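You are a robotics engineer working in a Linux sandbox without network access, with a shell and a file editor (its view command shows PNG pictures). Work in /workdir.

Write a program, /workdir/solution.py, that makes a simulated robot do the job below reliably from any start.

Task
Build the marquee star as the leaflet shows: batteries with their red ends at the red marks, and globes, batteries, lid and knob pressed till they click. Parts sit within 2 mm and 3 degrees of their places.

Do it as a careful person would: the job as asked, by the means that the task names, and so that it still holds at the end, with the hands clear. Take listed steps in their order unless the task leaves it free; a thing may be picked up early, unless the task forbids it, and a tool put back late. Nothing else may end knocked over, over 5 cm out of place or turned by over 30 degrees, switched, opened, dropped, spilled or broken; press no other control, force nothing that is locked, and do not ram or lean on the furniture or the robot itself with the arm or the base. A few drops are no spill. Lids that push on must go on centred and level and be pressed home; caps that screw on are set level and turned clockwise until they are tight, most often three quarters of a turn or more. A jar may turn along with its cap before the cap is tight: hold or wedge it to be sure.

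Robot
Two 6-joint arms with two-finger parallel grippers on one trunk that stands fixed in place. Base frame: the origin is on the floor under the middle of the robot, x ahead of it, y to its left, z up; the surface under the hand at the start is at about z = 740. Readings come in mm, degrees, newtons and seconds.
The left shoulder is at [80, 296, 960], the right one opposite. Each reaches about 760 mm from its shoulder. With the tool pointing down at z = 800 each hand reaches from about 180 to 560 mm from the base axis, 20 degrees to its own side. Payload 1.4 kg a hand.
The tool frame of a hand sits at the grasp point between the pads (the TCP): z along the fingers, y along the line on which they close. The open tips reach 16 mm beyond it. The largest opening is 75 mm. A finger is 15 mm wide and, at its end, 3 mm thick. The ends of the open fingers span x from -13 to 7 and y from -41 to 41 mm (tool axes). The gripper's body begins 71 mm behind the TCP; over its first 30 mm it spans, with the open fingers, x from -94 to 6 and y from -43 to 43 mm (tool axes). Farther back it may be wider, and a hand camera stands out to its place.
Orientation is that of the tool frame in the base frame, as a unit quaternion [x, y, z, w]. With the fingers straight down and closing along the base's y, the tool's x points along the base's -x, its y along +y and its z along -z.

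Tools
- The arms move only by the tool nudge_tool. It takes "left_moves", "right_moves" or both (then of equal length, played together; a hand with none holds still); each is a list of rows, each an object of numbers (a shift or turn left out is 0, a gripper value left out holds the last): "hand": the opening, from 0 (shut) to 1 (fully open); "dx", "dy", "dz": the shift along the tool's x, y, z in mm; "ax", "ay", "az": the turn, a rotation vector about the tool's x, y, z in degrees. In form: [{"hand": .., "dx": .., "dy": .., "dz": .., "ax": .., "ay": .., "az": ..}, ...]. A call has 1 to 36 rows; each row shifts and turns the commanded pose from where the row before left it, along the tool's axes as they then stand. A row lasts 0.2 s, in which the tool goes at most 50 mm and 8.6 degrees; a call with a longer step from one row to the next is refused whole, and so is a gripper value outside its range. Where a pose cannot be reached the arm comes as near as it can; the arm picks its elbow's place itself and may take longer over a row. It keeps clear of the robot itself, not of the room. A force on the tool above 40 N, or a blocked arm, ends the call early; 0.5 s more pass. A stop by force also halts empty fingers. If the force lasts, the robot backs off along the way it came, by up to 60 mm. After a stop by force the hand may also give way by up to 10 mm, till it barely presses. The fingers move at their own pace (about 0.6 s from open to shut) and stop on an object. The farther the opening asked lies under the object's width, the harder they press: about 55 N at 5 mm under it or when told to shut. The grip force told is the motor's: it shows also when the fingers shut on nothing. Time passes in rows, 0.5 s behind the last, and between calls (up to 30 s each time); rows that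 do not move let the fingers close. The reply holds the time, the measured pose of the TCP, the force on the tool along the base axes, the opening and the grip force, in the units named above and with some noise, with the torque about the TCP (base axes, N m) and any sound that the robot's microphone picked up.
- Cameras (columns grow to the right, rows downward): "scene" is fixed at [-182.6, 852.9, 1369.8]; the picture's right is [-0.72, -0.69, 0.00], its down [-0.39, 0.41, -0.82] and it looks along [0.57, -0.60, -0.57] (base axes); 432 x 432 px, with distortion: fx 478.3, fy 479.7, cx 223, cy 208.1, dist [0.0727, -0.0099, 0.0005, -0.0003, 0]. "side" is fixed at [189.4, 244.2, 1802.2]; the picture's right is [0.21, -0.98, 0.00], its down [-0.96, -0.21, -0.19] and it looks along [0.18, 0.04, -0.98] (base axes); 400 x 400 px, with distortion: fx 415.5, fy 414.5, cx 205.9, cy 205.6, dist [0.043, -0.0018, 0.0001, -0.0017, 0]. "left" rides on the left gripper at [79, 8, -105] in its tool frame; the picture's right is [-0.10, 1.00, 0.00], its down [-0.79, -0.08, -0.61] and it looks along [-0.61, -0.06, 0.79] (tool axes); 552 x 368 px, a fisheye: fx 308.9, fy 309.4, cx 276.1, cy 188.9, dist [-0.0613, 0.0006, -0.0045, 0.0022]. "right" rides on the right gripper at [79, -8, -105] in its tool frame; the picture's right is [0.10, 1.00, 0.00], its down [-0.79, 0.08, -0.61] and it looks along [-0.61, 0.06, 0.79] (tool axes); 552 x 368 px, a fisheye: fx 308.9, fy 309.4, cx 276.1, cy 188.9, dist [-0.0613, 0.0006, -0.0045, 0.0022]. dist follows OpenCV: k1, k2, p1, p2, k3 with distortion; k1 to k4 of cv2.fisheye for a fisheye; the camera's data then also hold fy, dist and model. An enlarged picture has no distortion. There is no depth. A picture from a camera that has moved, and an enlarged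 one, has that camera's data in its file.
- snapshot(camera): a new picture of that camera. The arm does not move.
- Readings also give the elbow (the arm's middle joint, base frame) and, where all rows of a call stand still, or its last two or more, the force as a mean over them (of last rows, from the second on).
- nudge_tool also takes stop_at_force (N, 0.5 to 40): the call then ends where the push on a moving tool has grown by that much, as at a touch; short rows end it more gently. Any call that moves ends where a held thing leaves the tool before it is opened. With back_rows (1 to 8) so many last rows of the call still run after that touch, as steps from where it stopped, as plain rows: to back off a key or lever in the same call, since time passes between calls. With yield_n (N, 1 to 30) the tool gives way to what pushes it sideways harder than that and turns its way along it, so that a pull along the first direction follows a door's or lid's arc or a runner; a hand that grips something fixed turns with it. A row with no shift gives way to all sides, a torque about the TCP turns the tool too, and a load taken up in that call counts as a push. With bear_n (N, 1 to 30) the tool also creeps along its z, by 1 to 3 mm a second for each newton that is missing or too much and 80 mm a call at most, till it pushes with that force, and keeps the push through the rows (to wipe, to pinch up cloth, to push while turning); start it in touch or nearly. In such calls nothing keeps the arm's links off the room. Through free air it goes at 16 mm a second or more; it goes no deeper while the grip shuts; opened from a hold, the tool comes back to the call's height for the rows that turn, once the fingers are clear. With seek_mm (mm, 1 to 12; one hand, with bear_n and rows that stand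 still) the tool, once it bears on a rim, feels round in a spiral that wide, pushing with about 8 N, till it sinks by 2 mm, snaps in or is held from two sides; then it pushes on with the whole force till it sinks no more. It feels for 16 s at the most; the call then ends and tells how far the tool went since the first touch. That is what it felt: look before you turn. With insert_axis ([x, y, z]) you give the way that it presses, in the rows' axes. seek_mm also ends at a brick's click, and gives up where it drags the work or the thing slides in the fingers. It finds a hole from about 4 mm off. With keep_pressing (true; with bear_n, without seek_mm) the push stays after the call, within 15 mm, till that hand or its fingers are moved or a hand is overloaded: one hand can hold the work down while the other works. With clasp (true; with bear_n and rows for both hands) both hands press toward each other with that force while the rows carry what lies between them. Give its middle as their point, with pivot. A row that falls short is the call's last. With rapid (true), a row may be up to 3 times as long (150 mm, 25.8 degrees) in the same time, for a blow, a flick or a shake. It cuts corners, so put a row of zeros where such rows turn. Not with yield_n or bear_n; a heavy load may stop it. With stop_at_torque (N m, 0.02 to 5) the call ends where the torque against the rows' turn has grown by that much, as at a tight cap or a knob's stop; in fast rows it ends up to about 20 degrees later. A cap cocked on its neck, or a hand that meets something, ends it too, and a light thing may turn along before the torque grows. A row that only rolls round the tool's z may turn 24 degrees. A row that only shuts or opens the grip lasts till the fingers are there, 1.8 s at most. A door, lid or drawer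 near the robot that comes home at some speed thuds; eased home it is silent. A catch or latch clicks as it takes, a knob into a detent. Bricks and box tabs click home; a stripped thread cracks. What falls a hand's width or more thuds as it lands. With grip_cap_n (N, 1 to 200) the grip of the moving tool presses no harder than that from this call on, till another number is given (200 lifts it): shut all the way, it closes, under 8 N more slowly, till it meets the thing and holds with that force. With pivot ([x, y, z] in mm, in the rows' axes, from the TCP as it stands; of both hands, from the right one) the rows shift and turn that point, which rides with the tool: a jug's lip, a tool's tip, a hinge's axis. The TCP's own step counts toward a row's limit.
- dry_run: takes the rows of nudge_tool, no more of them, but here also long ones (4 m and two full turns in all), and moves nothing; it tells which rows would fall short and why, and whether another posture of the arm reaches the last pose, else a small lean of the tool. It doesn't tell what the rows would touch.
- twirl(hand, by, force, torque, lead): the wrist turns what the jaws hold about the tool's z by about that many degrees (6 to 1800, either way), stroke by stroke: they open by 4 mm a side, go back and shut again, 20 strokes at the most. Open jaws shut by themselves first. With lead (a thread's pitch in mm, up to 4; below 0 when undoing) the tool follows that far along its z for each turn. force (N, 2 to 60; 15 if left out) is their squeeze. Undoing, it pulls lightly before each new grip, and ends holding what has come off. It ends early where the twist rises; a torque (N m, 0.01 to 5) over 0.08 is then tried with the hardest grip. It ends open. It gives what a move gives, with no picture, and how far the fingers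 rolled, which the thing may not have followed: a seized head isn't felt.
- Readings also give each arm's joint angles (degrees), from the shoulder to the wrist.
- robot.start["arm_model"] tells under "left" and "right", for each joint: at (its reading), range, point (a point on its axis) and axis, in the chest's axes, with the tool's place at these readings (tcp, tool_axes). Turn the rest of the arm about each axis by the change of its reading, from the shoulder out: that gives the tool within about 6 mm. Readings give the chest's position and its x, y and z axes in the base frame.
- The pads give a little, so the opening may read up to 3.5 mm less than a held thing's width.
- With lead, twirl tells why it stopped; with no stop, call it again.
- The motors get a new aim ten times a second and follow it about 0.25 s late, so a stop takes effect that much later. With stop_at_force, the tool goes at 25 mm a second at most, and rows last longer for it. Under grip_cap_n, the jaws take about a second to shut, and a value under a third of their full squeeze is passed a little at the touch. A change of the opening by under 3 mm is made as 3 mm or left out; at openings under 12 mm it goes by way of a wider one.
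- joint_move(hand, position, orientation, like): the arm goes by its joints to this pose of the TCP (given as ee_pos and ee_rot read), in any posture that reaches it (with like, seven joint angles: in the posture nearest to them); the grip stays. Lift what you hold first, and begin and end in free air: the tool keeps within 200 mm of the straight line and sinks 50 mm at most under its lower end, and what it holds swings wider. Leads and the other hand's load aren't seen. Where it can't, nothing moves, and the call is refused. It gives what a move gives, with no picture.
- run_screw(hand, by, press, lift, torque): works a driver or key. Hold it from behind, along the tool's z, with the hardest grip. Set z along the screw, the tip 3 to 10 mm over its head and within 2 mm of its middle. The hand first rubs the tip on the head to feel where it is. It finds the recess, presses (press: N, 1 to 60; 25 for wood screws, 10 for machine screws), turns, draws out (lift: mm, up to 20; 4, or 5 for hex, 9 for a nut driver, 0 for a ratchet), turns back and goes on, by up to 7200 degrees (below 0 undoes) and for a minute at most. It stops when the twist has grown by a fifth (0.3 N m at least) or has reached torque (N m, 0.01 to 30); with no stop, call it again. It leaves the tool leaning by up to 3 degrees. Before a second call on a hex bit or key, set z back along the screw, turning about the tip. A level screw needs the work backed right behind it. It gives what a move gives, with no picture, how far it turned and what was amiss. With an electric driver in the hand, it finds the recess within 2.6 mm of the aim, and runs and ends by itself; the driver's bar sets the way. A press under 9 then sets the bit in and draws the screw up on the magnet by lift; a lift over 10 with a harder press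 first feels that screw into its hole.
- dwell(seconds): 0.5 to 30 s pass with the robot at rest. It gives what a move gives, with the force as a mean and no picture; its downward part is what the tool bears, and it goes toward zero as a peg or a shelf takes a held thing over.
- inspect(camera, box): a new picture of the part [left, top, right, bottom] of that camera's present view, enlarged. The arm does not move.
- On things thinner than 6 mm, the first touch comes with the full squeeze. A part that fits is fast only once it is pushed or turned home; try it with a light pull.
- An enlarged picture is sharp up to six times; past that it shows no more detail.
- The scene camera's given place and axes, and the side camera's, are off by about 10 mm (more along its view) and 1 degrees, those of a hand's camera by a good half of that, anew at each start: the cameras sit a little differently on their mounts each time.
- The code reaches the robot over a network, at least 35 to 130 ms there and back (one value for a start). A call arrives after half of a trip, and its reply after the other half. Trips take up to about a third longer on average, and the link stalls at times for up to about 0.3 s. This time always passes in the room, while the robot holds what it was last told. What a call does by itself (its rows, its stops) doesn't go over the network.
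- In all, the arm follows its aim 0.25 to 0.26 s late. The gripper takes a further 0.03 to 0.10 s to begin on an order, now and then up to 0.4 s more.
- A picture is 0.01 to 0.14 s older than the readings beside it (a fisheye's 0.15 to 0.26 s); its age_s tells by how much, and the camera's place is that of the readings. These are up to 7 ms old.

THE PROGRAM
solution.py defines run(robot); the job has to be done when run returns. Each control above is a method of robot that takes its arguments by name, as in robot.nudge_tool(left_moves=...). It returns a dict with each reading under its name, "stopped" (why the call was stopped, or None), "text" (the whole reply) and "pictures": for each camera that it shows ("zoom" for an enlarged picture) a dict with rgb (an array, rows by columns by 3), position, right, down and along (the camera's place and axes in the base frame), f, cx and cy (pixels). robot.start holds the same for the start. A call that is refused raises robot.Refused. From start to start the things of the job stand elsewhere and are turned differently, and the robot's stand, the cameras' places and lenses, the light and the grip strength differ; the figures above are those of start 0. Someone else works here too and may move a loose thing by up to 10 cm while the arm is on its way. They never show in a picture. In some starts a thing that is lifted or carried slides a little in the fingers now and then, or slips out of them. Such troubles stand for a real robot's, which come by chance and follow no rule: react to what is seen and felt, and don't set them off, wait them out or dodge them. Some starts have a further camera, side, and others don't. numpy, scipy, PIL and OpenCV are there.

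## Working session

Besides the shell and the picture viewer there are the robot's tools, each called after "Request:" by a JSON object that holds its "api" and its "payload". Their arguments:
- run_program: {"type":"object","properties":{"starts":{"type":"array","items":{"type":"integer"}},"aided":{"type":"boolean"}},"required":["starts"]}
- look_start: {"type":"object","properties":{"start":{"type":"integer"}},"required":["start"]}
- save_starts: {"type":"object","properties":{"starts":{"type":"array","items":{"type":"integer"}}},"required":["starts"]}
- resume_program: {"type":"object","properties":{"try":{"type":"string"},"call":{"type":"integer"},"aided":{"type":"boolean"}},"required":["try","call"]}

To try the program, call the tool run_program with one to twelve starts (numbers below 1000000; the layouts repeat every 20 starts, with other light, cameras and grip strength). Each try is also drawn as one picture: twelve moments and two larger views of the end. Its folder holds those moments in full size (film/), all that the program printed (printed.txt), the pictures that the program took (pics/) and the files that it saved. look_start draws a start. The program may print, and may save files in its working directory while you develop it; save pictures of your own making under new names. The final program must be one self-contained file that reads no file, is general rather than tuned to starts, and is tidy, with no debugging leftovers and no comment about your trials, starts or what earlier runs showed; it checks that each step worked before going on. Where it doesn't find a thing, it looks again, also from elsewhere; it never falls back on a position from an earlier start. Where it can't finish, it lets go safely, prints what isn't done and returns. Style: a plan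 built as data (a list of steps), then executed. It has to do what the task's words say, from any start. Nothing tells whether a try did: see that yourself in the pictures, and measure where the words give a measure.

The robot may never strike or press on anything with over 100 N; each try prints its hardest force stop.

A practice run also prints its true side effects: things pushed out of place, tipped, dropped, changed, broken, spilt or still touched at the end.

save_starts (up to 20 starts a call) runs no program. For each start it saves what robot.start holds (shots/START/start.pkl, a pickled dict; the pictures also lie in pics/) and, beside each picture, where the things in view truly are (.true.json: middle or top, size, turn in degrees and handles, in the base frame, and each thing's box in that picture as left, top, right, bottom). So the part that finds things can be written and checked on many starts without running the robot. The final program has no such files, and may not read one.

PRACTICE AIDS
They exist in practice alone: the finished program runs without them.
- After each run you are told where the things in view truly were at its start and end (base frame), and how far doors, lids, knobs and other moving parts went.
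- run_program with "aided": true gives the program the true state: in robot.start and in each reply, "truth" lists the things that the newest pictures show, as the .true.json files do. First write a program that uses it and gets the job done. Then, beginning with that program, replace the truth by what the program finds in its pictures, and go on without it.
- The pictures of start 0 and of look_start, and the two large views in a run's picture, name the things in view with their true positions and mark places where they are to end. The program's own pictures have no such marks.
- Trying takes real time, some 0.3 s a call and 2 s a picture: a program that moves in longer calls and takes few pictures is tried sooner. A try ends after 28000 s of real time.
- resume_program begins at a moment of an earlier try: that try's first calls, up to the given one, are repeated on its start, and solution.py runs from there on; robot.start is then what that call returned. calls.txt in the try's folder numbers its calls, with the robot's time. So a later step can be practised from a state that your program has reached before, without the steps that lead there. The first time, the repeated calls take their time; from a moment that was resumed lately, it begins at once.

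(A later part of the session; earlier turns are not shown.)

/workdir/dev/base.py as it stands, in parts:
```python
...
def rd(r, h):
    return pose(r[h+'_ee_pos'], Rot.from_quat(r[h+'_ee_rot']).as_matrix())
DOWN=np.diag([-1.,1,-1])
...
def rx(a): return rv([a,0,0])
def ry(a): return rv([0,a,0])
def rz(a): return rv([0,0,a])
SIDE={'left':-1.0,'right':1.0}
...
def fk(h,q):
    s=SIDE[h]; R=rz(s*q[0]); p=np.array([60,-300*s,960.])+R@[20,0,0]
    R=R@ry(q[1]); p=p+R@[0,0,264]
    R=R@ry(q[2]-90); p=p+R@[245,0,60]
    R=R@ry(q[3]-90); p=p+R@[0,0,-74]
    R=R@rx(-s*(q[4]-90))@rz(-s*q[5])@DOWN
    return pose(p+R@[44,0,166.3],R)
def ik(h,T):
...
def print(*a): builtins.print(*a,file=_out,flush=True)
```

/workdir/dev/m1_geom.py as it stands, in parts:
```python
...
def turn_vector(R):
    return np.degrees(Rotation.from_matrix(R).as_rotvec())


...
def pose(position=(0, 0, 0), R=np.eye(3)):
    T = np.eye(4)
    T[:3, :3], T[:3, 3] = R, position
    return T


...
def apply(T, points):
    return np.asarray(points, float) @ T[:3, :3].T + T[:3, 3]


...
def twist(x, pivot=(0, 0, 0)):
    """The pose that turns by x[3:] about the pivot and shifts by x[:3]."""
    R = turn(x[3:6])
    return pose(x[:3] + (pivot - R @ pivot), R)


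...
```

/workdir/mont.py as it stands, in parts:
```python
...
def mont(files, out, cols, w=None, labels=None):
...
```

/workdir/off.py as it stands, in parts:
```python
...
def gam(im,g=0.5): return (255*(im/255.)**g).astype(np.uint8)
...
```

View /workdir/start0/pics/000_scene.png

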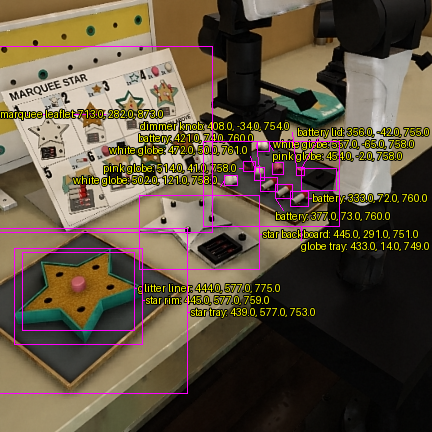

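```bash
cd /workdir; cat dev/e4.py; cat mont.py; cat survey.py; ls v; ls shots/0 shots/0/pics; cat shots/0/pics/000_scene.true.json | head -c 3000
```

```text
def run(robot):
    b=Bot(robot); t0=time.time(); print('T0',t0)
    tr={t['name']:t for t in robot.start['truth']}
    C=np.array(tr['star backboard']['centre'])
    rng=np.random.default_rng(int(C[0]))
    b.go('right',pose([260,-380,960],DOWN))
    for h in ('left','right'):
        if h=='right': b.go('left',pose([260,400,960],DOWN))
        n=0; cands=[]
        while len(cands)<18:
            yaw=(-20 if h=='left' else 35)+rng.uniform(-80,80)
            R=rz(yaw)@rv([rng.uniform(-25,25),rng.uniform(-35,20),0])@DOWN
            p=C+[rng.uniform(-190,60),rng.uniform(-130,130),rng.uniform(75,170)]
            T=pose(p,R)
            if not ok(h,T,5): continue
            cam=p+R@[79,0,-105]; al=R@[-0.61,0,0.79]; d=C-cam
            if d@al/np.linalg.norm(d)<0.93: continue
            if (p+R@[-94,0,-44])[0]>C[0]+130 or min((p+R@np.array(v))[2] for v in([-94,0,-44],[100,0,-100]))<810: continue
            cands.append(T)
        while cands:
            k=int(np.argmin([np.linalg.norm(Rot.from_matrix(T[:3,:3].T@b.cmd[h][:3,:3]).as_rotvec())+np.linalg.norm(T[:3,3]-b.cmd[h][:3,3])/300 for T in cands]))
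            T=cands.pop(k)
            b.go(h,T,hold=1,step=45,turn=8.4)
            zoom(b,h,C,150)
            if len(cands) in (3,9): zoom(b,h,C,150); b.call('snapshot',camera=h)
    print('end',time.time()-t0)
    b.save()
import sys, cv2, numpy as np
def mont(files, out, cols, w=None, labels=None):
    ims=[cv2.imread(f) if isinstance(f,str) else f for f in files]
    if w: ims=[cv2.resize(i,(w,int(i.shape[0]*w/i.shape[1])),interpolation=cv2.INTER_AREA if w<i.shape[1] else cv2.INTER_CUBIC) for i in ims]
    H=max(i.shape[0] for i in ims); W=max(i.shape[1] for i in ims)
    rows=(len(ims)+cols-1)//cols
    M=np.zeros((rows*H,cols*W,3),np.uint8)
    for k,i in enumerate(ims):
        r,c=divmod(k,cols); M[r*H:r*H+i.shape[0],c*W:c*W+i.shape[1]]=i
        lab=labels[k] if labels else (files[k].split('/')[-1][:-4] if isinstance(files[k],str) else str(k))
        cv2.putText(M,lab,(c*W+3,r*H+14),cv2.FONT_HERSHEY_SIMPLEX,0.5,(0,255,255),1,cv2.LINE_AA)
    cv2.imwrite(out,M)
if __name__=='__main__':
    mont(sys.argv[4:],sys.argv[1],int(sys.argv[2]),int(sys.argv[3]) or None)
import pickle, json, numpy as np, cv2
for s in range(20):
    d=pickle.load(open(f'shots/{s}/start.pkl','rb'))
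    th={}
    for cam in ['scene','left','right','side']:
        try: t=json.load(open(f'shots/{s}/pics/000_{cam}.true.json'))
        except: continue
        for x in t['things']:
            th[(x['name'],tuple(x['centre']))]=x
    print('START',s,list(d['pictures']), d['left_ee_pos'], d['right_ee_pos'], d['pictures']['scene']['position'], d['chest position'])
    for k,x in th.items():
        print('   ',x['name'],x['centre'],x['size'],x['yaw'],x['tilt'],x['foot_top_z'])
a.png
b.png
left.png
scene.png
side.png
shots/0:
pics
start.pkl

shots/0/pics:
000_left.json
000_left.png
000_left.true.json
000_right.json
000_right.png
000_right.true.json
000_scene.json
000_scene.png
000_scene.true.json
000_side.json
000_side.png
000_side.true.json
{"time_s": 0.0, "things": [{"name": "star backboard", "centre": [445.0, 291.0, 751.0], "size": [206.0, 268.0, 22.0], "yaw": -96.0, "tilt": 0, "foot_top_z": [740.0, 762.0], "box": [139, 195, 259, 269]}, {"name": "glitter liner", "centre": [444.0, 577.0, 775.0], "size": [189.0, 180.0, 19.0], "yaw": -83.0, "tilt": 0, "foot_top_z": [766.0, 785.0], "box": [22, 252, 134, 330]}, {"name": "star rim", "centre": [445.0, 577.0, 759.0], "size": [205.0, 195.0, 26.0], "yaw": -83.0, "tilt": 0, "foot_top_z": [746.0, 772.0], "box": [14, 248, 142, 344]}, {"name": "white globe", "centre": [502.0, 121.0, 758.0], "size": [25.0, 24.0, 30.0], "yaw": 145.0, "tilt": 90, "foot_top_z": [746.0, 770.0], "box": [224, 175, 237, 185]}, {"name": "pink globe", "centre": [514.0, 41.0, 758.0], "size": [25.0, 24.0, 30.0], "yaw": -167.0, "tilt": 90, "foot_top_z": [746.0, 770.0], "box": [243, 161, 255, 171]}, {"name": "white globe", "centre": [557.0, -65.0, 758.0], "size": [25.0, 24.0, 30.0], "yaw": -52.0, "tilt": 95, "foot_top_z": [745.0, 772.0], "box": [257, 141, 269, 151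]}, {"name": "white globe", "centre": [472.0, 50.0, 761.0], "size": [25.0, 24.0, 30.0], "yaw": -89.0, "tilt": 0, "foot_top_z": [746.0, 775.0], "box": [254, 167, 264, 180]}, {"name": "pink globe", "centre": [454.0, -2.0, 758.0], "size": [25.0, 24.0, 30.0], "yaw": 62.0, "tilt": 90, "foot_top_z": [746.0, 770.0], "box": [272, 162, 283, 174]}, {"name": "battery", "centre": [333.0, 72.0, 760.0], "size": [50.0, 14.0, 14.0], "yaw": -89.0, "tilt": 9, "foot_top_z": [752.0, 768.0], "box": [290, 191, 308, 206]}, {"name": "battery", "centre": [377.0, 73.0, 760.0], "size": [50.0, 14.0, 14.0], "yaw": -89.0, "tilt": 9, "foot_top_z": [752.0, 768.0], "box": [275, 184, 292, 198]}, {"name": "battery", "centre": [421.0, 74.0, 760.0], "size": [50.0, 14.0, 14.0], "yaw": -89.0, "tilt": 9, "foot_top_z": [752.0, 768.0], "box": [260, 177, 277, 191]}, {"name": "battery lid", "centre": [356.0, -42.0, 755.0], "size": [70.0, 57.0, 18.0], "yaw": -89.0, "tilt": 0, "foot_top_z": [746.0, 764.0], "box": [301, 168, 336, 190]}, {"name": "dimmer knob", "centre": [408.0, -34.0, 754.0], "size": [18.0, 18.0, 16.0], "yaw": -69.0, "tilt": 0, "foot_top_z": [746.0, 762.0], "box": [296, 167, 304, 175]}, {"name": "globe tray", "centre": [433.0, 14.0, 749.0], "size": [260.0, 280.0, 18.0], "yaw": -89.0, "tilt": 0, "foot_top_z": [740.0, 758.0], "box": [203, 141, 339, 226]}, {"name": "star tray", "centre": [439.0, 577.0, 753.0], "size": [260.0, 280.0, 26.0], "yaw": -83.0, "tilt": 0, "foot_top_z": [740.0, 766.0], "box": [-3, 228, 187, 393]}, {"name": "marquee leaflet", "centre": [713.0, 282.0, 873.0], "size": [420.0, 193.0, 265.0], "yaw": -92.0, "tilt": 0, "foot_top_z": [740.0, 1005.0], "box": [-1, 46, 212, 232]}]}
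```

```bash
cd /workdir; ls runs/004_start0/pics/*.png | wc -l; ls runs/005_start0/pics/*.png | wc -l; cat > t.py <<'E'
exec(open('off.py').read())
for r in ('004_start0','005_start0'):
    fs=[f for f in sorted(glob.glob(f'runs/{r}/pics/*.png')) if not os.path.basename(f).startswith('000_')]
    mont([gam(cv2.imread(f),0.7) for f in fs],f'v/{r}.png',6,300,[os.path.basename(f)[:-4] for f in fs])
E
python t.py
```

```text
20
14
```

View /workdir/v/004_start0.png

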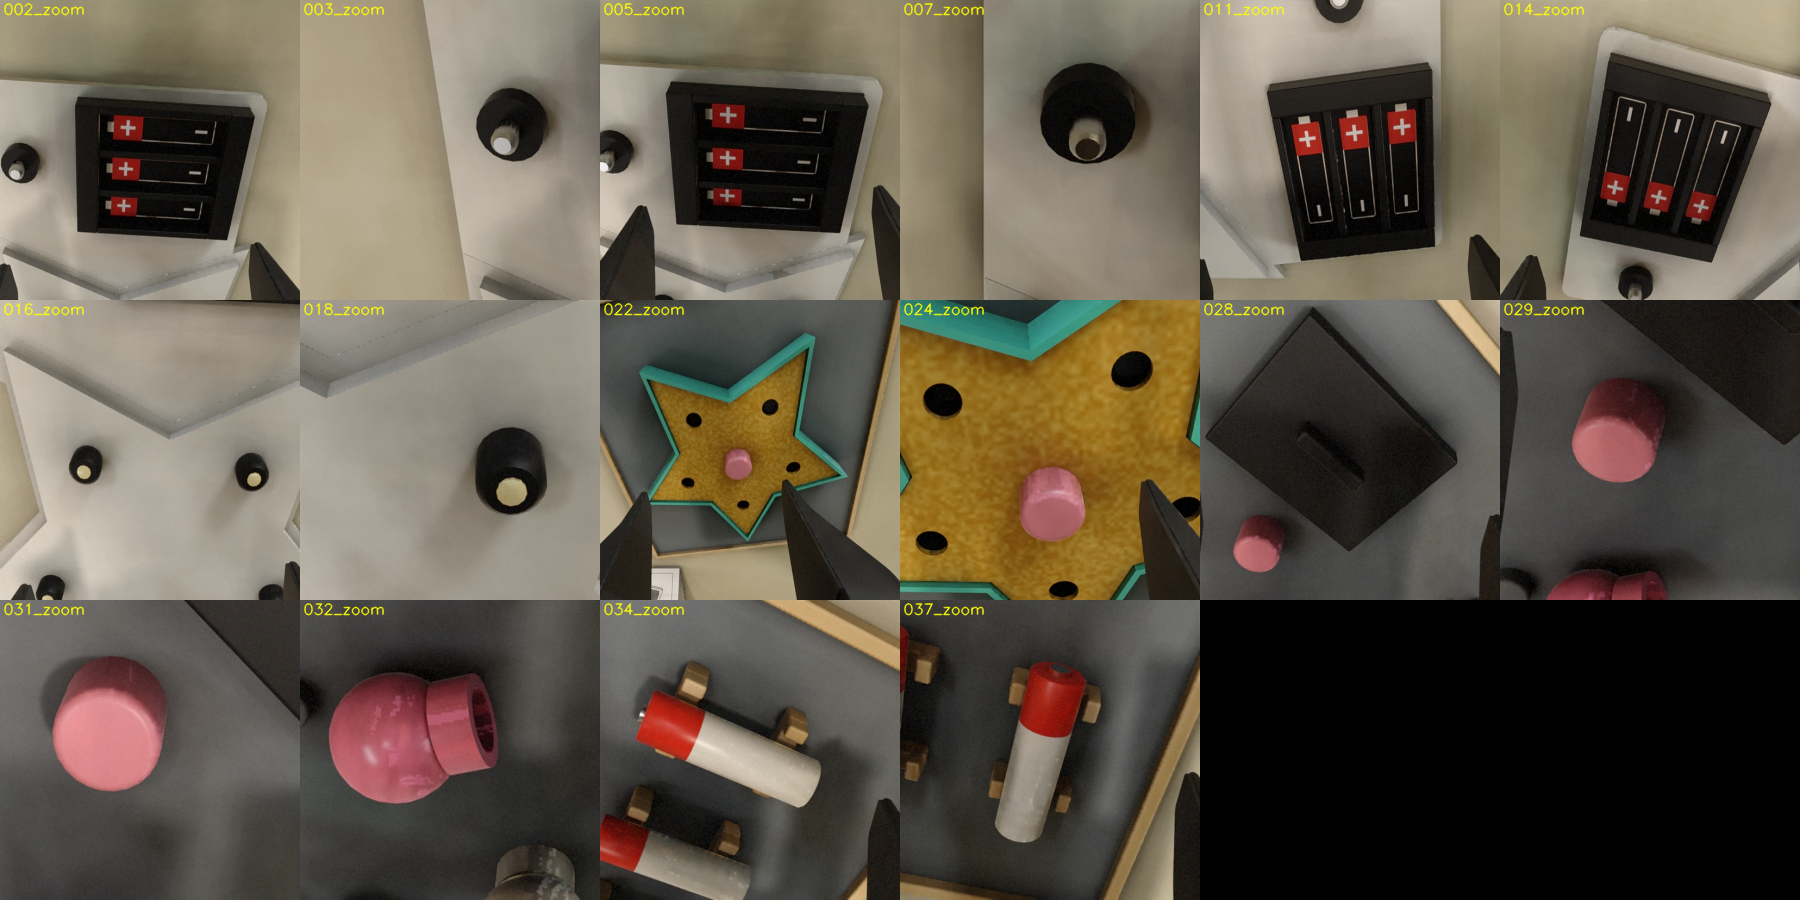

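View /workdir/v/005_start0.png

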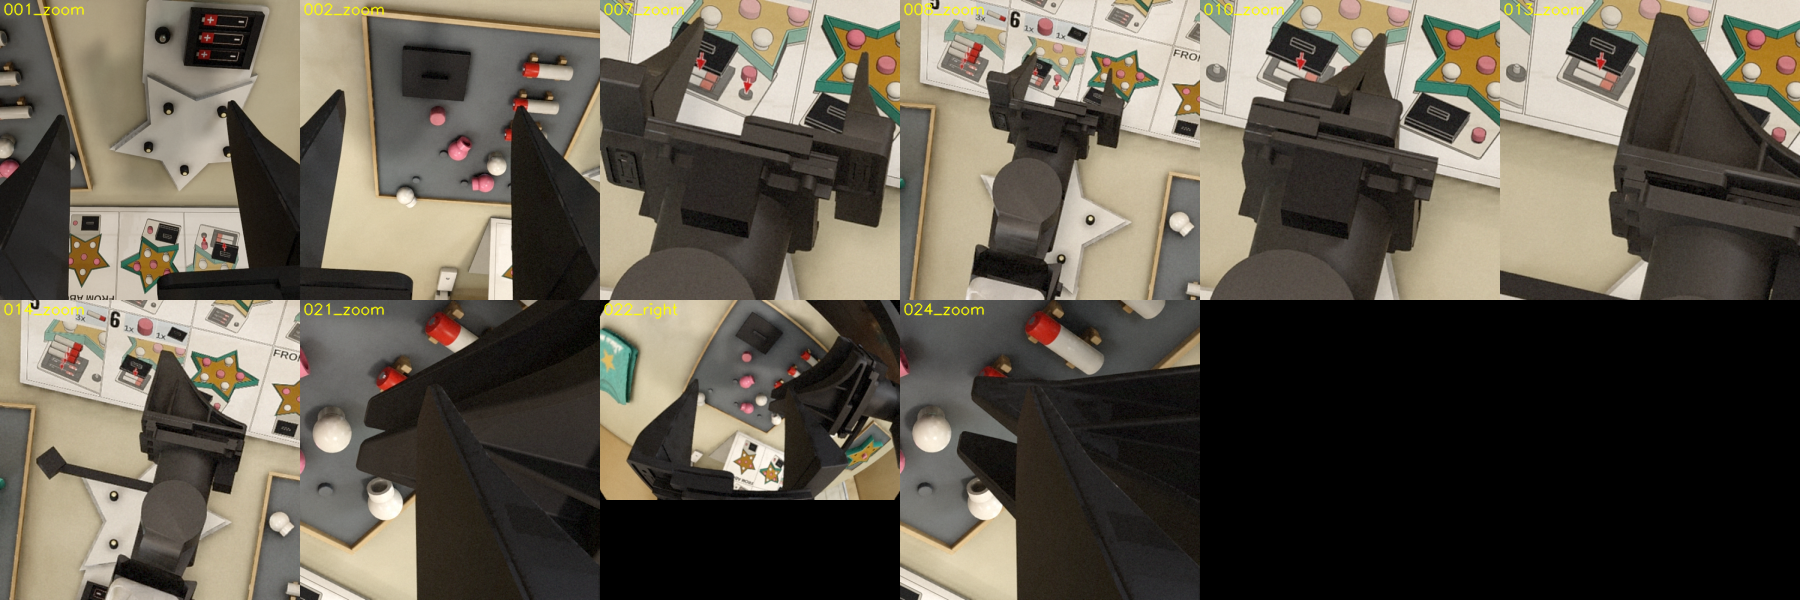

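```bash
cd /workdir; cat > t.py <<'E'
exec(open('off.py').read())
from scipy.optimize import least_squares
g,items=pickle.load(open('cal1.pkl','rb'))
print({k:round(float(v),2) for k,v in g.items()})
from collections import defaultdict
grp=defaultdict(list)
for it in items: grp[(it['run'],it['cam'])].append(it)
for k,L in grp.items():
    print(k,len(L))
it=items[0]; print(it.keys()); print(it['fit']); print(it['B']); print(it['last'].keys())
# repeatability
for k,L in grp.items():
    for a,b in zip(L,L[1:]):
        if np.allclose(a['cmd'][k[1]],b['cmd'][k[1]]):
            D=inv(a['fit'][0])@b['fit'][0]
            print(k,os.path.basename(a['file']),os.path.basename(b['file']),D[:3,3],turn_vector(D[:3,:3]),round(a['fit'][1],2),round(b['fit'][1],2))
E
python t.py
```

```text
{'oR': 108.3, 'orr': 57.4, 'pz': 0.06, 'pR': 99.72, 'pr': 52.88, 'padz': 6.39, 'sR': 53.93, 'sr': 5.82, 'sz1': 14.79, 'sr2': 4.68, 'sz2': 16.79, 'lr': 2.26, 'lz': 19.17, 'px0': -55.93, 'px1': 63.97, 'py0': -159.79, 'bx': -14.0, 'by': -126.85, 'bw': 34.86, 'bh': 28.36, 'bz': 10.96, 'fz': 2.65, 'iw': 25.95, 'ih': 25.49, 'pitch': 18.0, 'dz': 13.0, 'm0': -6.06, 'm1': 6.19, 'mh': 5.21, 'plx': 0.08, 'pll': 3.11, 'plw': 0.61, 'mix': -30.39, 'kx': 45.85, 'ky': -126.79, 'kr': 7.88, 'kz': 6.21}
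('runs/006_start3', 'left') 22
('runs/006_start3', 'right') 21
('runs/006_start19', 'left') 22
('runs/006_start19', 'right') 22
('runs/006_start11', 'left') 22
('runs/006_start11', 'right') 22
('runs/004_start0', 'left') 5
dict_keys(['file', 'cam', 'last', 'cmd', 'run', 'view', 'fit', 'B'])
(array([[ -0.96,  -0.04,  -0.29,  92.91],
       [ -0.21,   0.79,   0.58,  23.86],
       [  0.21,   0.61,  -0.76, 283.27],
       [  0.  ,   0.  ,   0.  ,   1.  ]]), 0.8835616438356164, array([0.26, 0.28, 0.9 , 0.59, 0.89, 0.22]))
[[  0.     1.     0.   493.85]
 [ -1.     0.     0.    95.  ]
 [  0.     0.     1.   740.  ]
 [  0.     0.     0.     1.  ]]
dict_keys(['stopped', 'text', 'time_s', 'left_ee_pos', 'left_ee_rot', 'left_wrist_force', 'left_wrist_torque', 'left_width', 'left_grip_force', 'left_joint angles', 'left_elbow', 'right_ee_pos', 'right_ee_rot', 'right_wrist_force', 'right_wrist_torque', 'right_width', 'right_grip_force', 'right_joint angles', 'right_elbow', "left joints allow a turn about the tool's z of", 'chest position', 'chest axes', 'truth', 'pictures'])
('runs/006_start3', 'left') 021_zoom.png 022_zoom.png [-0.  0. -0.] [ 0. -0. -0.] 0.89 0.89
('runs/006_start3', 'left') 022_zoom.png 023_left.png [ 1.25  0.31 -1.33] [-0.01 -0.17 -0.17] 0.89 0.85
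('runs/006_start3', 'left') 037_zoom.png 038_zoom.png [-0.04  0.03 -0.03] [-0.01 -0.   -0.  ] 0.93 0.93
('runs/006_start3', 'left') 038_zoom.png 039_left.png [-0.35 -0.24 -0.11] [0.11 0.2  0.03] 0.93 0.75
('runs/006_start3', 'right') 068_zoom.png 069_zoom.png [-0.   -0.   -0.01] [ 0. -0. -0.] 0.97 0.97
('runs/006_start3', 'right') 069_zoom.png 070_right.png [0.29 0.39 0.  ] [ 0.02 -0.15 -0.04] 0.97 0.94
('runs/006_start3', 'right') 083_zoom.png 084_zoom.png [-0. -0.  0.] [-0. -0.  0.] 0.99 0.99
('runs/006_start3', 'right') 084_zoom.png 085_right.png [ 0.25  0.5  -0.5 ] [-0.03 -0.03  0.04] 0.99 0.95
('runs/006_start19', 'left') 021_zoom.png 022_zoom.png [-0.   -0.   -0.01] [ 0. -0.  0.] 0.9 0.9
('runs/006_start19', 'left') 022_zoom.png 023_left.png [-0.01 -0.13 -0.76] [0.02 0.05 0.  ] 0.9 0.86
('runs/006_start19', 'left') 037_zoom.png 038_zoom.png [-0.  0. -0.] [-0.  0.  0.] 0.92 0.92
('runs/006_start19', 'left') 038_zoom.png 039_left.png [ 0.43  0.41 -0.48] [ 0.02 -0.04 -0.1 ] 0.92 0.9
('runs/006_start19', 'right') 068_zoom.png 069_zoom.png [-0. -0. -0.] [-0.   -0.01  0.  ] 0.93 0.93
('runs/006_start19', 'right') 069_zoom.png 070_right.png [ 0.58  0.46 -0.28] [ 0.04 -0.05 -0.15] 0.93 0.9
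('runs/006_start19', 'right') 084_zoom.png 085_zoom.png [-0.   -0.01 -0.01] [-0.  0.  0.] 0.9 0.9
('runs/006_start19', 'right') 085_zoom.png 086_right.png [ 0.19  0.36 -0.21] [-0.02 -0.13  0.01] 0.9 0.85
('runs/006_start11', 'left') 021_zoom.png 022_zoom.png [-0.04 -0.02  0.02] [0.   0.01 0.01] 0.97 0.97
('runs/006_start11', 'left') 022_zoom.png 023_left.png [ 0.33  0.09 -0.33] [ 0.03 -0.01 -0.08] 0.97 0.94
('runs/006_start11', 'left') 037_zoom.png 038_zoom.png [-0.02 -0.04 -0.03] [-0.06  0.06 -0.02] 0.93 0.94
('runs/006_start11', 'left') 038_zoom.png 039_left.png [-0.46 -0.57 -0.05] [0.14 0.22 0.13] 0.94 0.78
('runs/006_start11', 'right') 068_zoom.png 069_zoom.png [ 1.46 -2.1  -1.96] [-0.32 -0.23  0.01] 0.98 0.97
('runs/006_start11', 'right') 069_zoom.png 070_right.png [ 1.25 -1.6  -2.26] [-0.25 -0.26 -0.02] 0.97 0.97
('runs/006_start11', 'right') 083_zoom.png 084_zoom.png [ 0.11  0.01 -0.11] [ 0.01 -0.03  0.07] 0.94 0.94
('runs/006_start11', 'right') 084_zoom.png 085_right.png [ 0.6   0.04 -0.83] [ 0.03 -0.15 -0.06] 0.94 0.85
```

```bash
cd /workdir; cat > t.py <<'E'
exec(open('off.py').read())
from scipy.optimize import least_squares
g,items=pickle.load(open('cal1.pkl','rb'))
from collections import defaultdict
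grp=defaultdict(list)
for it in items:
    if '004' in it['run']: continue
    grp[(it['run'],it['cam'])].append(it)
def chain(h,q):
    s=SIDE[h]; P=[];A=[]
    p=np.array([60,-300*s,960.]); P.append(p);A.append(s*UP)
    R=rz(s*q[0]); p=p+R@[20,0,0]; P.append(p);A.append(R[:,1])
    R=R@ry(q[1]); p=p+R@[0,0,264]; P.append(p);A.append(R[:,1])
    R=R@ry(q[2]-90); p=p+R@[245,0,60]; P.append(p);A.append(R[:,1])
    R=R@ry(q[3]-90); p=p+R@[0,0,-74]; P.append(p);A.append(-s*R[:,0])
    R=R@rx(-s*(q[4]-90)); P.append(p);A.append(-s*R[:,2])
    R=R@rz(-s*q[5])@DOWN
    return np.array(P),np.array(A),pose(p+R@[44,0,166.3],R)
def torque(h,q):
    P,A,T=chain(h,q)
    coms=[(1,(P[1]+P[2])/2,1.2),(2,(P[2]+P[3])/2,1.0),(3,(P[3]+P[4])/2,0.4),(4,P[4],0.4),(5,apply(T,[-40,0,-90]),0.7)]
    tau=np.zeros(6)
    for j in range(6):
        for l,c,m in coms:
            if l>=j: tau[j]+=np.cross((c-P[j])/1000,[0,0,-9.81*m])@A[j]
    return tau
data={}
for (run,h),L in grp.items():
    st=pickle.load(open(run+'/log.pkl','rb'))[1]
    X=np.mean([inv(rd(it['last'],h))@it['view'] for it in L],0); X[:3,:3]=Rot.from_matrix(X[:3,:3]).as_matrix()
    rows=[];prev=None
    for it in L:
        if 'zoom' not in it['file']: continue
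        q=ik(h,it['view']@inv(X)); qc=ik(h,it['cmd'][h])
        if prev is not None and np.allclose(prev,qc): 
            print('  same',run,h,q-rows[-1]['q']); continue
        rows.append(dict(q=q,qc=qc,M=it['fit'][0],share=it['fit'][1],sp=it['fit'][2],tau=torque(h,q),B=it['B'],dq=(qc-prev if prev is not None else np.zeros(6)))); prev=qc
    data[run,h]=(X,rows)
pickle.dump(data,open('cal2.pkl','wb'))
def resid(h,X,rows,x,mode):
    out=[]
    for r in rows:
        dq=x[:6].copy()
        if 'sag' in mode: dq=dq+x[18:24]*r['tau']
        if 'lash' in mode: dq=dq+x[24:30]*np.sign(r['dq'])
        if 'glash' in mode: dq=dq+x[30:36]*np.tanh(r['tau']/0.1)
        if 'gain' in mode: dq=dq+x[36:42]*(r['q']-rows[0]['q'])/60
        B=r['B']@twist(x[12:18]+[0,0,3,0,0,0])
        E=inv(B)@fk(h,r['q']+dq)@X@twist(x[6:12])@r['M']
        c=np.array([0,-40,0.])
        out.append(np.r_[apply(E,c)-c,turn_vector(E[:3,:3])])
    return np.array(out)
prior=np.r_[[3]*6,[5,5,5,1,1,1],[.5,.5,.5,.01,.01,.4],[1]*6,[1]*6,[1]*6,[1]*6]
for mode in ['','sag','sag lash','sag glash','sag gain','sag lash glash gain']:
  print('MODE',mode)
  for (run,h),(X,rows) in data.items():
    f=lambda x:np.r_[(resid(h,X,rows,x,mode)/[.6,.6,.6,.25,.25,.2]).ravel(),x/prior]
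    s=least_squares(f,np.zeros(42),loss='soft_l1'); x=s.x; R=resid(h,X,rows,x,mode)
    print(run[-7:],h[0],'rms',R.std(0),'off',x[:6],'eye',x[6:12],*[f'{m} {x[a:a+6]}' for m,a in(('sag',18),('lash',24),('glash',30),('gain',36)) if m in mode.split()])
E
python t.py
```

```text
  same runs/006_start3 left [-0.   -0.01  0.04  0.01 -0.    0.  ]
  same runs/006_start3 left [-0.01  0.06 -0.01 -0.   -0.    0.01]
  same runs/006_start3 right [-0. -0.  0. -0. -0. -0.]
  same runs/006_start3 right [ 0.  0. -0.  0.  0. -0.]
  same runs/006_start19 left [0. 0. 0. 0. 0. 0.]
  same runs/006_start19 left [-0. -0.  0. -0.  0. -0.]
  same runs/006_start19 right [ 0.  0. -0.  0. -0. -0.]
  same runs/006_start19 right [ 0.    0.01 -0.01  0.01 -0.   -0.  ]Traceback (most recent call last):
  File "/workdir/t.py", line 37, in <module>
    rows.append(dict(q=q,qc=qc,M=it['fit'][0],share=it['fit'][1],sp=it['fit'][2],tau=torque(h,q),B=it['B'],dq=(qc-prev if prev is not None else np.zeros(6)))); prev=qc
                                                                                     ~~~~~~^^^^^
  File "/workdir/t.py", line 20, in torque
    P,A,T=chain(h,q)
          ~~~~~^^^^^
  File "/workdir/t.py", line 12, in chain
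    R=rz(s*q[0]); p=p+R@[20,0,0]; P.append(p);A.append(R[:,1])
           ~^^^
TypeError: 'NoneType' object is not subscriptable
```

```bash
cd /workdir; sed -i 's/q=ik(h,it\[.view.\]@inv(X)); qc=ik(h,it\[.cmd.\]\[h\])/q=ik(h,it["view"]@inv(X)); qc=ik(h,it["cmd"][h])\n        if q is None: print("none",joints(it["last"],h),qc); continue/' t.py; python t.py
```

```text
  same runs/006_start3 left [-0.   -0.01  0.04  0.01 -0.    0.  ]
  same runs/006_start3 left [-0.01  0.06 -0.01 -0.   -0.    0.01]
  same runs/006_start3 right [-0. -0.  0. -0. -0. -0.]
  same runs/006_start3 right [ 0.  0. -0.  0.  0. -0.]
  same runs/006_start19 left [0. 0. 0. 0. 0. 0.]
  same runs/006_start19 left [-0. -0.  0. -0.  0. -0.]
  same runs/006_start19 right [ 0.  0. -0.  0. -0. -0.]
  same runs/006_start19 right [ 0.    0.01 -0.01  0.01 -0.   -0.  ]
none [ 42.6  73.2  16.4  85.   93.3 -12.6] [ 32.34  12.57 119.11  28.53  74.11  66.12]
  same runs/006_start11 left [0. 0. 0. 0. 0. 0.]
  same runs/006_start11 left [ 0.  0. -0.  0. -0. -0.]
  same runs/006_start11 right [-0.03  0.04 -0.41  0.05  0.02 -0.03]
  same runs/006_start11 right [-0.   -0.    0.01 -0.01 -0.   -0.  ]
MODE 
_start3 l rms [0.97 1.05 0.89 0.16 0.27 0.18] off [ 0.17 -0.05  1.04  3.54  0.95  1.41] eye [-5.24  3.56 -5.57 -0.35  0.14  0.34]
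_start3 r rms [ 8.26  8.88 10.31  1.21  1.36  0.14] off [-1.54  2.24 -2.72  6.17 -1.23 -0.57] eye [-2.71 -0.09  4.04 -0.27  0.04  0.21]
start19 l rms [0.85 0.62 0.59 0.12 0.13 0.13] off [ 0.31 -0.18  0.86 -1.3   1.04 -0.31] eye [-4.59  2.31 -0.56 -0.44 -0.4   0.13]
start19 r rms [0.92 1.18 0.69 0.16 0.2  0.13] off [-0.39  0.24  0.8   0.52 -0.42 -1.48] eye [ 0.1   2.12  0.18 -0.34 -0.33 -0.5 ]
start11 l rms [1.01 0.95 0.53 0.35 0.2  0.17] off [ 0.33 -0.11  1.23  1.76  1.47  2.82] eye [ 1.03  2.38 -0.11 -0.25 -0.03 -0.45]
start11 r rms [1.11 1.55 1.45 0.28 0.19 0.21] off [-1.34  0.8   0.19  3.71 -0.12 -2.68] eye [  3.23 -10.86   4.59   0.34   0.09  -0.59]
MODE sag
_start3 l rms [1.15 0.82 0.83 0.12 0.22 0.17] off [ 0.15 -0.41  0.67  3.84  1.01  1.39] eye [-5.    1.56 -2.46 -0.29  0.14  0.33] sag [-0.    0.02  0.    0.66  1.31  0.16]
_start3 r rms [6.52 7.07 9.5  1.06 1.07 0.18] off [-1.69  1.71 -8.58  7.12 -0.75 -0.56] eye [-3.35 -3.94 12.47  0.12  0.3   0.49] sag [-0.    0.04  0.79  2.74  0.51 -0.18]
start19 l rms [0.72 0.54 0.41 0.14 0.12 0.13] off [ 0.29 -1.07  0.58 -1.15  0.97 -0.42] eye [-4.52  1.66  0.55 -0.4  -0.38  0.16] sag [0.   0.06 0.09 0.35 0.42 0.15]
start19 r rms [0.91 0.74 0.64 0.11 0.12 0.12] off [-0.6   0.27 -0.18  0.62 -0.31 -1.43] eye [ 0.16  0.83  3.4  -0.2  -0.28 -0.46] sag [ 0.   -0.01  0.1   0.91  0.64  0.03]
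start11 l rms [1.17 0.63 0.62 0.21 0.18 0.17] off [ 0.13 -0.06  0.27  2.4   1.47  2.86] eye [ 0.9   0.38  2.77 -0.25 -0.03 -0.44] sag [-0.    0.   -0.    0.79  0.5   0.25]
start11 r rms [1.25 1.48 1.41 0.27 0.21 0.2 ] off [-1.29  2.09 -1.57  3.99 -0.07 -2.53] eye [  3.29 -11.17   4.86   0.3    0.13  -0.54] sag [ 0.   -0.08  0.18  0.14 -0.05  0.15]
MODE sag lash
_start3 l rms [0.64 0.86 0.83 0.11 0.25 0.15] off [-0.12  0.69 -0.36  4.01  0.97  1.38] eye [-4.9   1.67 -2.69 -0.32  0.14  0.32] sag [-0.   -0.02  0.03  0.51  1.04  0.12] lash [-0.2  -0.05 -0.01  0.03 -0.08  0.  ]
_start3 r rms [6.43 6.27 8.98 1.07 1.03 0.19] off [ -2.02   0.92 -12.98   6.23  -0.57  -1.3 ] eye [-2.3  -3.85 10.74  0.36  0.43  0.38] sag [ 0.    0.08  1.8   3.13  2.01 -0.34] lash [-0.14  0.21  0.48  0.36  0.25 -0.02]
start19 l rms [0.45 0.45 0.4  0.13 0.12 0.09] off [ 0.31 -0.95  0.39 -1.13  0.99 -0.37] eye [-4.38  1.84  0.31 -0.4  -0.38  0.14] sag [-0.    0.06  0.11  0.27  0.56  0.12] lash [-0.1  -0.02  0.01 -0.   -0.04 -0.07]
start19 r rms [0.72 0.62 0.6  0.11 0.12 0.11] off [-0.62  0.84 -0.51  0.71 -0.25 -1.48] eye [-0.31  1.43  2.27 -0.27 -0.28 -0.4 ] sag [-0.   -0.02  0.08  0.78  0.57 -0.04] lash [-0.12 -0.03  0.01 -0.02 -0.09 -0.06]
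start11 l rms [0.79 0.57 0.43 0.19 0.18 0.15] off [-0.01  0.96 -0.49  2.33  1.44  2.9 ] eye [ 0.98  1.26  1.45 -0.31  0.01 -0.42] sag [-0.   -0.05  0.07  0.43  0.38  0.16] lash [-0.2  -0.08 -0.08 -0.02 -0.08 -0.01]
start11 r rms [0.98 1.2  1.36 0.22 0.2  0.11] off [-1.3   2.55 -1.61  3.93 -0.03 -2.62] eye [  3.27 -10.12   4.6    0.18   0.14  -0.53] sag [ 0.   -0.1   0.16  0.13 -0.47 -0.01] lash [-0.22  0.01  0.03  0.03 -0.17 -0.14]
MODE sag glash
_start3 l rms [0.57 0.63 0.8  0.12 0.24 0.14] off [-0.1   0.6  -0.2   3.9   0.98  1.41] eye [-4.94  1.71 -2.85 -0.3   0.15  0.33] sag [-0.   -0.03  0.03  0.29 -0.51  0.05] glash [ 0.    0.07 -0.02  0.15  0.29  0.53]
_start3 r rms [4.16 5.4  9.18 0.89 0.72 0.14] off [-1.75  0.78 -3.03  4.12 -0.5  -0.8 ] eye [-1.29 -2.59  9.69  0.47  0.55  0.43] sag [-0.    0.03  0.19  0.64  0.56 -0.09] glash [ 0.    0.08 -0.24  2.37  0.19 -1.75]
start19 l rms [0.45 0.31 0.39 0.11 0.12 0.08] off [ 0.32 -0.81  0.6  -1.16  1.03 -0.34] eye [-4.4   1.71  0.26 -0.39 -0.4   0.13] sag [-0.    0.05  0.05 -0.02 -0.33  0.05] glash [-0.   -0.09  0.07  0.19  0.18  0.6 ]
start19 r rms [0.62 0.58 0.57 0.11 0.11 0.11] off [-0.62  0.71 -0.29  0.72 -0.23 -1.45] eye [-0.2   1.25  2.55 -0.26 -0.28 -0.41] sag [-0.   -0.02  0.06  0.44 -0.45 -0.03] glash [-0.    0.08 -0.03  0.15  0.23 -0.25]
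start11 l rms [0.61 0.36 0.51 0.17 0.16 0.12] off [ 0.01  0.65 -0.76  2.49  1.49  2.88] eye [ 0.92  0.84  1.86 -0.28 -0.05 -0.47] sag [ 0.   -0.03  0.14  0.01 -0.68  0.06] glash [-0.    0.07 -0.08  0.25  0.23  0.72]
start11 r rms [0.78 1.13 1.37 0.23 0.19 0.11] off [-1.39  1.95 -1.11  3.91 -0.   -2.82] eye [  3.06 -10.64   5.01   0.21   0.21  -0.46] sag [ 0.   -0.08  0.12  0.15 -2.47 -0.  ] glash [ 0.    0.18 -0.12  0.09  0.47 -0.04]
MODE sag gain
_start3 l rms [0.72 0.64 0.72 0.16 0.26 0.18] off [-0.04  2.05  0.71  3.37  1.3   1.41] eye [-4.96  2.71 -5.17 -0.36  0.16  0.34] sag [ 0.   -0.14 -0.18  1.21 -0.15 -0.11] gain [-1.4  -0.06 -0.46  0.68 -0.87 -0.15]
_start3 r rms [5.83 5.35 9.9  0.8  0.91 0.26] off [-1.67  2.14 -0.05  2.16 -0.88 -0.54] eye [-3.24 -0.49  6.93  0.19  0.26  0.44] sag [-0.   -0.02 -0.46  7.13  0.45 -0.27] gain [-1.13 -0.09  0.25  4.96 -0.51  0.15]
start19 l rms [0.58 0.59 0.39 0.13 0.13 0.12] off [ 0.12 -1.03  0.89 -1.22  0.94 -0.45] eye [-4.43  2.   -0.16 -0.44 -0.39  0.15] sag [-0.    0.07  0.02  0.61  0.05  0.05] gain [-0.41 -0.28 -0.09  0.23 -0.36 -0.03]
start19 r rms [0.71 0.47 0.62 0.11 0.12 0.16] off [-0.62  1.52 -1.55  0.79 -0.31 -1.45] eye [ 0.12  1.68  0.98 -0.25 -0.26 -0.44] sag [ 0.   -0.07  0.24  0.38  0.41 -0.08] gain [-0.97  0.25  0.08 -0.19 -0.32 -0.07]
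start11 l rms [1.   0.6  0.53 0.21 0.18 0.2 ] off [-0.09  0.29 -0.29  2.29  1.41  2.86] eye [ 0.89  1.42  0.73 -0.28 -0.02 -0.43] sag [-0.    0.04 -0.02  0.42  0.1   0.1 ] gain [-1.07 -0.87 -0.11 -0.14 -0.39 -0.1 ]
start11 r rms [1.19 1.37 1.48 0.26 0.27 0.22] off [-1.61  2.07 -2.67  4.31 -0.04 -2.57] eye [ 3.19 -9.79  2.55  0.23  0.1  -0.57] sag [ 0.    0.19  0.03  0.27 -0.27 -0.13] gain [-1.36 -2.02  0.76  0.74 -0.14 -0.37]
MODE sag lash glash gain
_start3 l rms [0.49 0.48 0.76 0.16 0.26 0.16] off [-0.2   1.85 -0.3   3.66  1.09  1.35] eye [-4.91  2.51 -4.25 -0.33  0.15  0.34] sag [-0.   -0.13 -0.03  0.45 -0.32 -0.06] lash [-0.14 -0.03 -0.01  0.02 -0.06 -0.  ] glash [-0.    0.18 -0.03  0.16  0.15 -0.79] gain [-0.87  0.01 -0.27  0.23 -0.34 -0.18]
_start3 r rms [ 4.09  3.99 10.1   0.7   0.64  0.2 ] off [-2.06  0.23  0.88  1.32 -0.69 -0.75] eye [-1.04 -0.06  7.69  0.37  0.5   0.36] sag [ 0.    0.16 -0.55  4.91  0.14 -0.1 ] lash [-0.11  0.25  0.27 -0.01  0.03 -0.  ] glash [ 0.    0.03  0.09  1.81  0.2  -3.1 ] gain [-1.09  0.39  2.15  5.95 -0.14 -0.08]
start19 l rms [0.37 0.36 0.37 0.11 0.12 0.08] off [ 0.25 -0.33  1.18 -1.31  1.08 -0.34] eye [-4.35  2.19 -0.46 -0.38 -0.41  0.12] sag [-0.    0.01 -0.06  0.37 -0.14  0.03] lash [-0.09 -0.04 -0.01  0.   -0.02 -0.06] glash [-0.   -0.04  0.12  0.19  0.22  0.35] gain [-0.19  0.14 -0.14  0.33  0.22 -0.01]
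start19 r rms [0.46 0.46 0.57 0.1  0.12 0.14] off [-0.62  1.2  -1.2   0.92 -0.2  -1.45] eye [-0.05  1.5   1.41 -0.26 -0.25 -0.4 ] sag [-0.   -0.05  0.2  -0.06 -0.05 -0.04] lash [-0.07 -0.01  0.03 -0.01 -0.04 -0.08] glash [-0.    0.12 -0.12  0.16  0.24 -0.48] gain [-0.62  0.18  0.1  -0.27  0.09 -0.05]
start11 l rms [0.5  0.32 0.49 0.18 0.17 0.16] off [-0.08  0.81 -0.43  2.38  1.55  2.85] eye [ 0.9   1.5   0.7  -0.25 -0.04 -0.45] sag [-0.   -0.03  0.03  0.13 -0.3   0.02] lash [-0.16 -0.08 -0.08 -0.04 -0.06  0.04] glash [ 0.    0.09 -0.05  0.26  0.29  0.22] gain [-0.49 -0.39 -0.1   0.23  0.35 -0.11]
start11 r rms [0.83 0.93 1.37 0.25 0.26 0.18] off [-1.61  2.15 -1.9   3.82 -0.15 -3.05] eye [ 2.97 -8.62  1.93  0.29  0.2  -0.46] sag [ 0.    0.14 -0.03  0.32 -0.52 -0.1 ] lash [-0.2   0.02  0.07  0.13 -0.07 -0.09] glash [ 0.    0.2  -0.18  0.17  0.43 -3.17] gain [-1.38 -1.74  0.72  0.91  0.82 -0.39]
```

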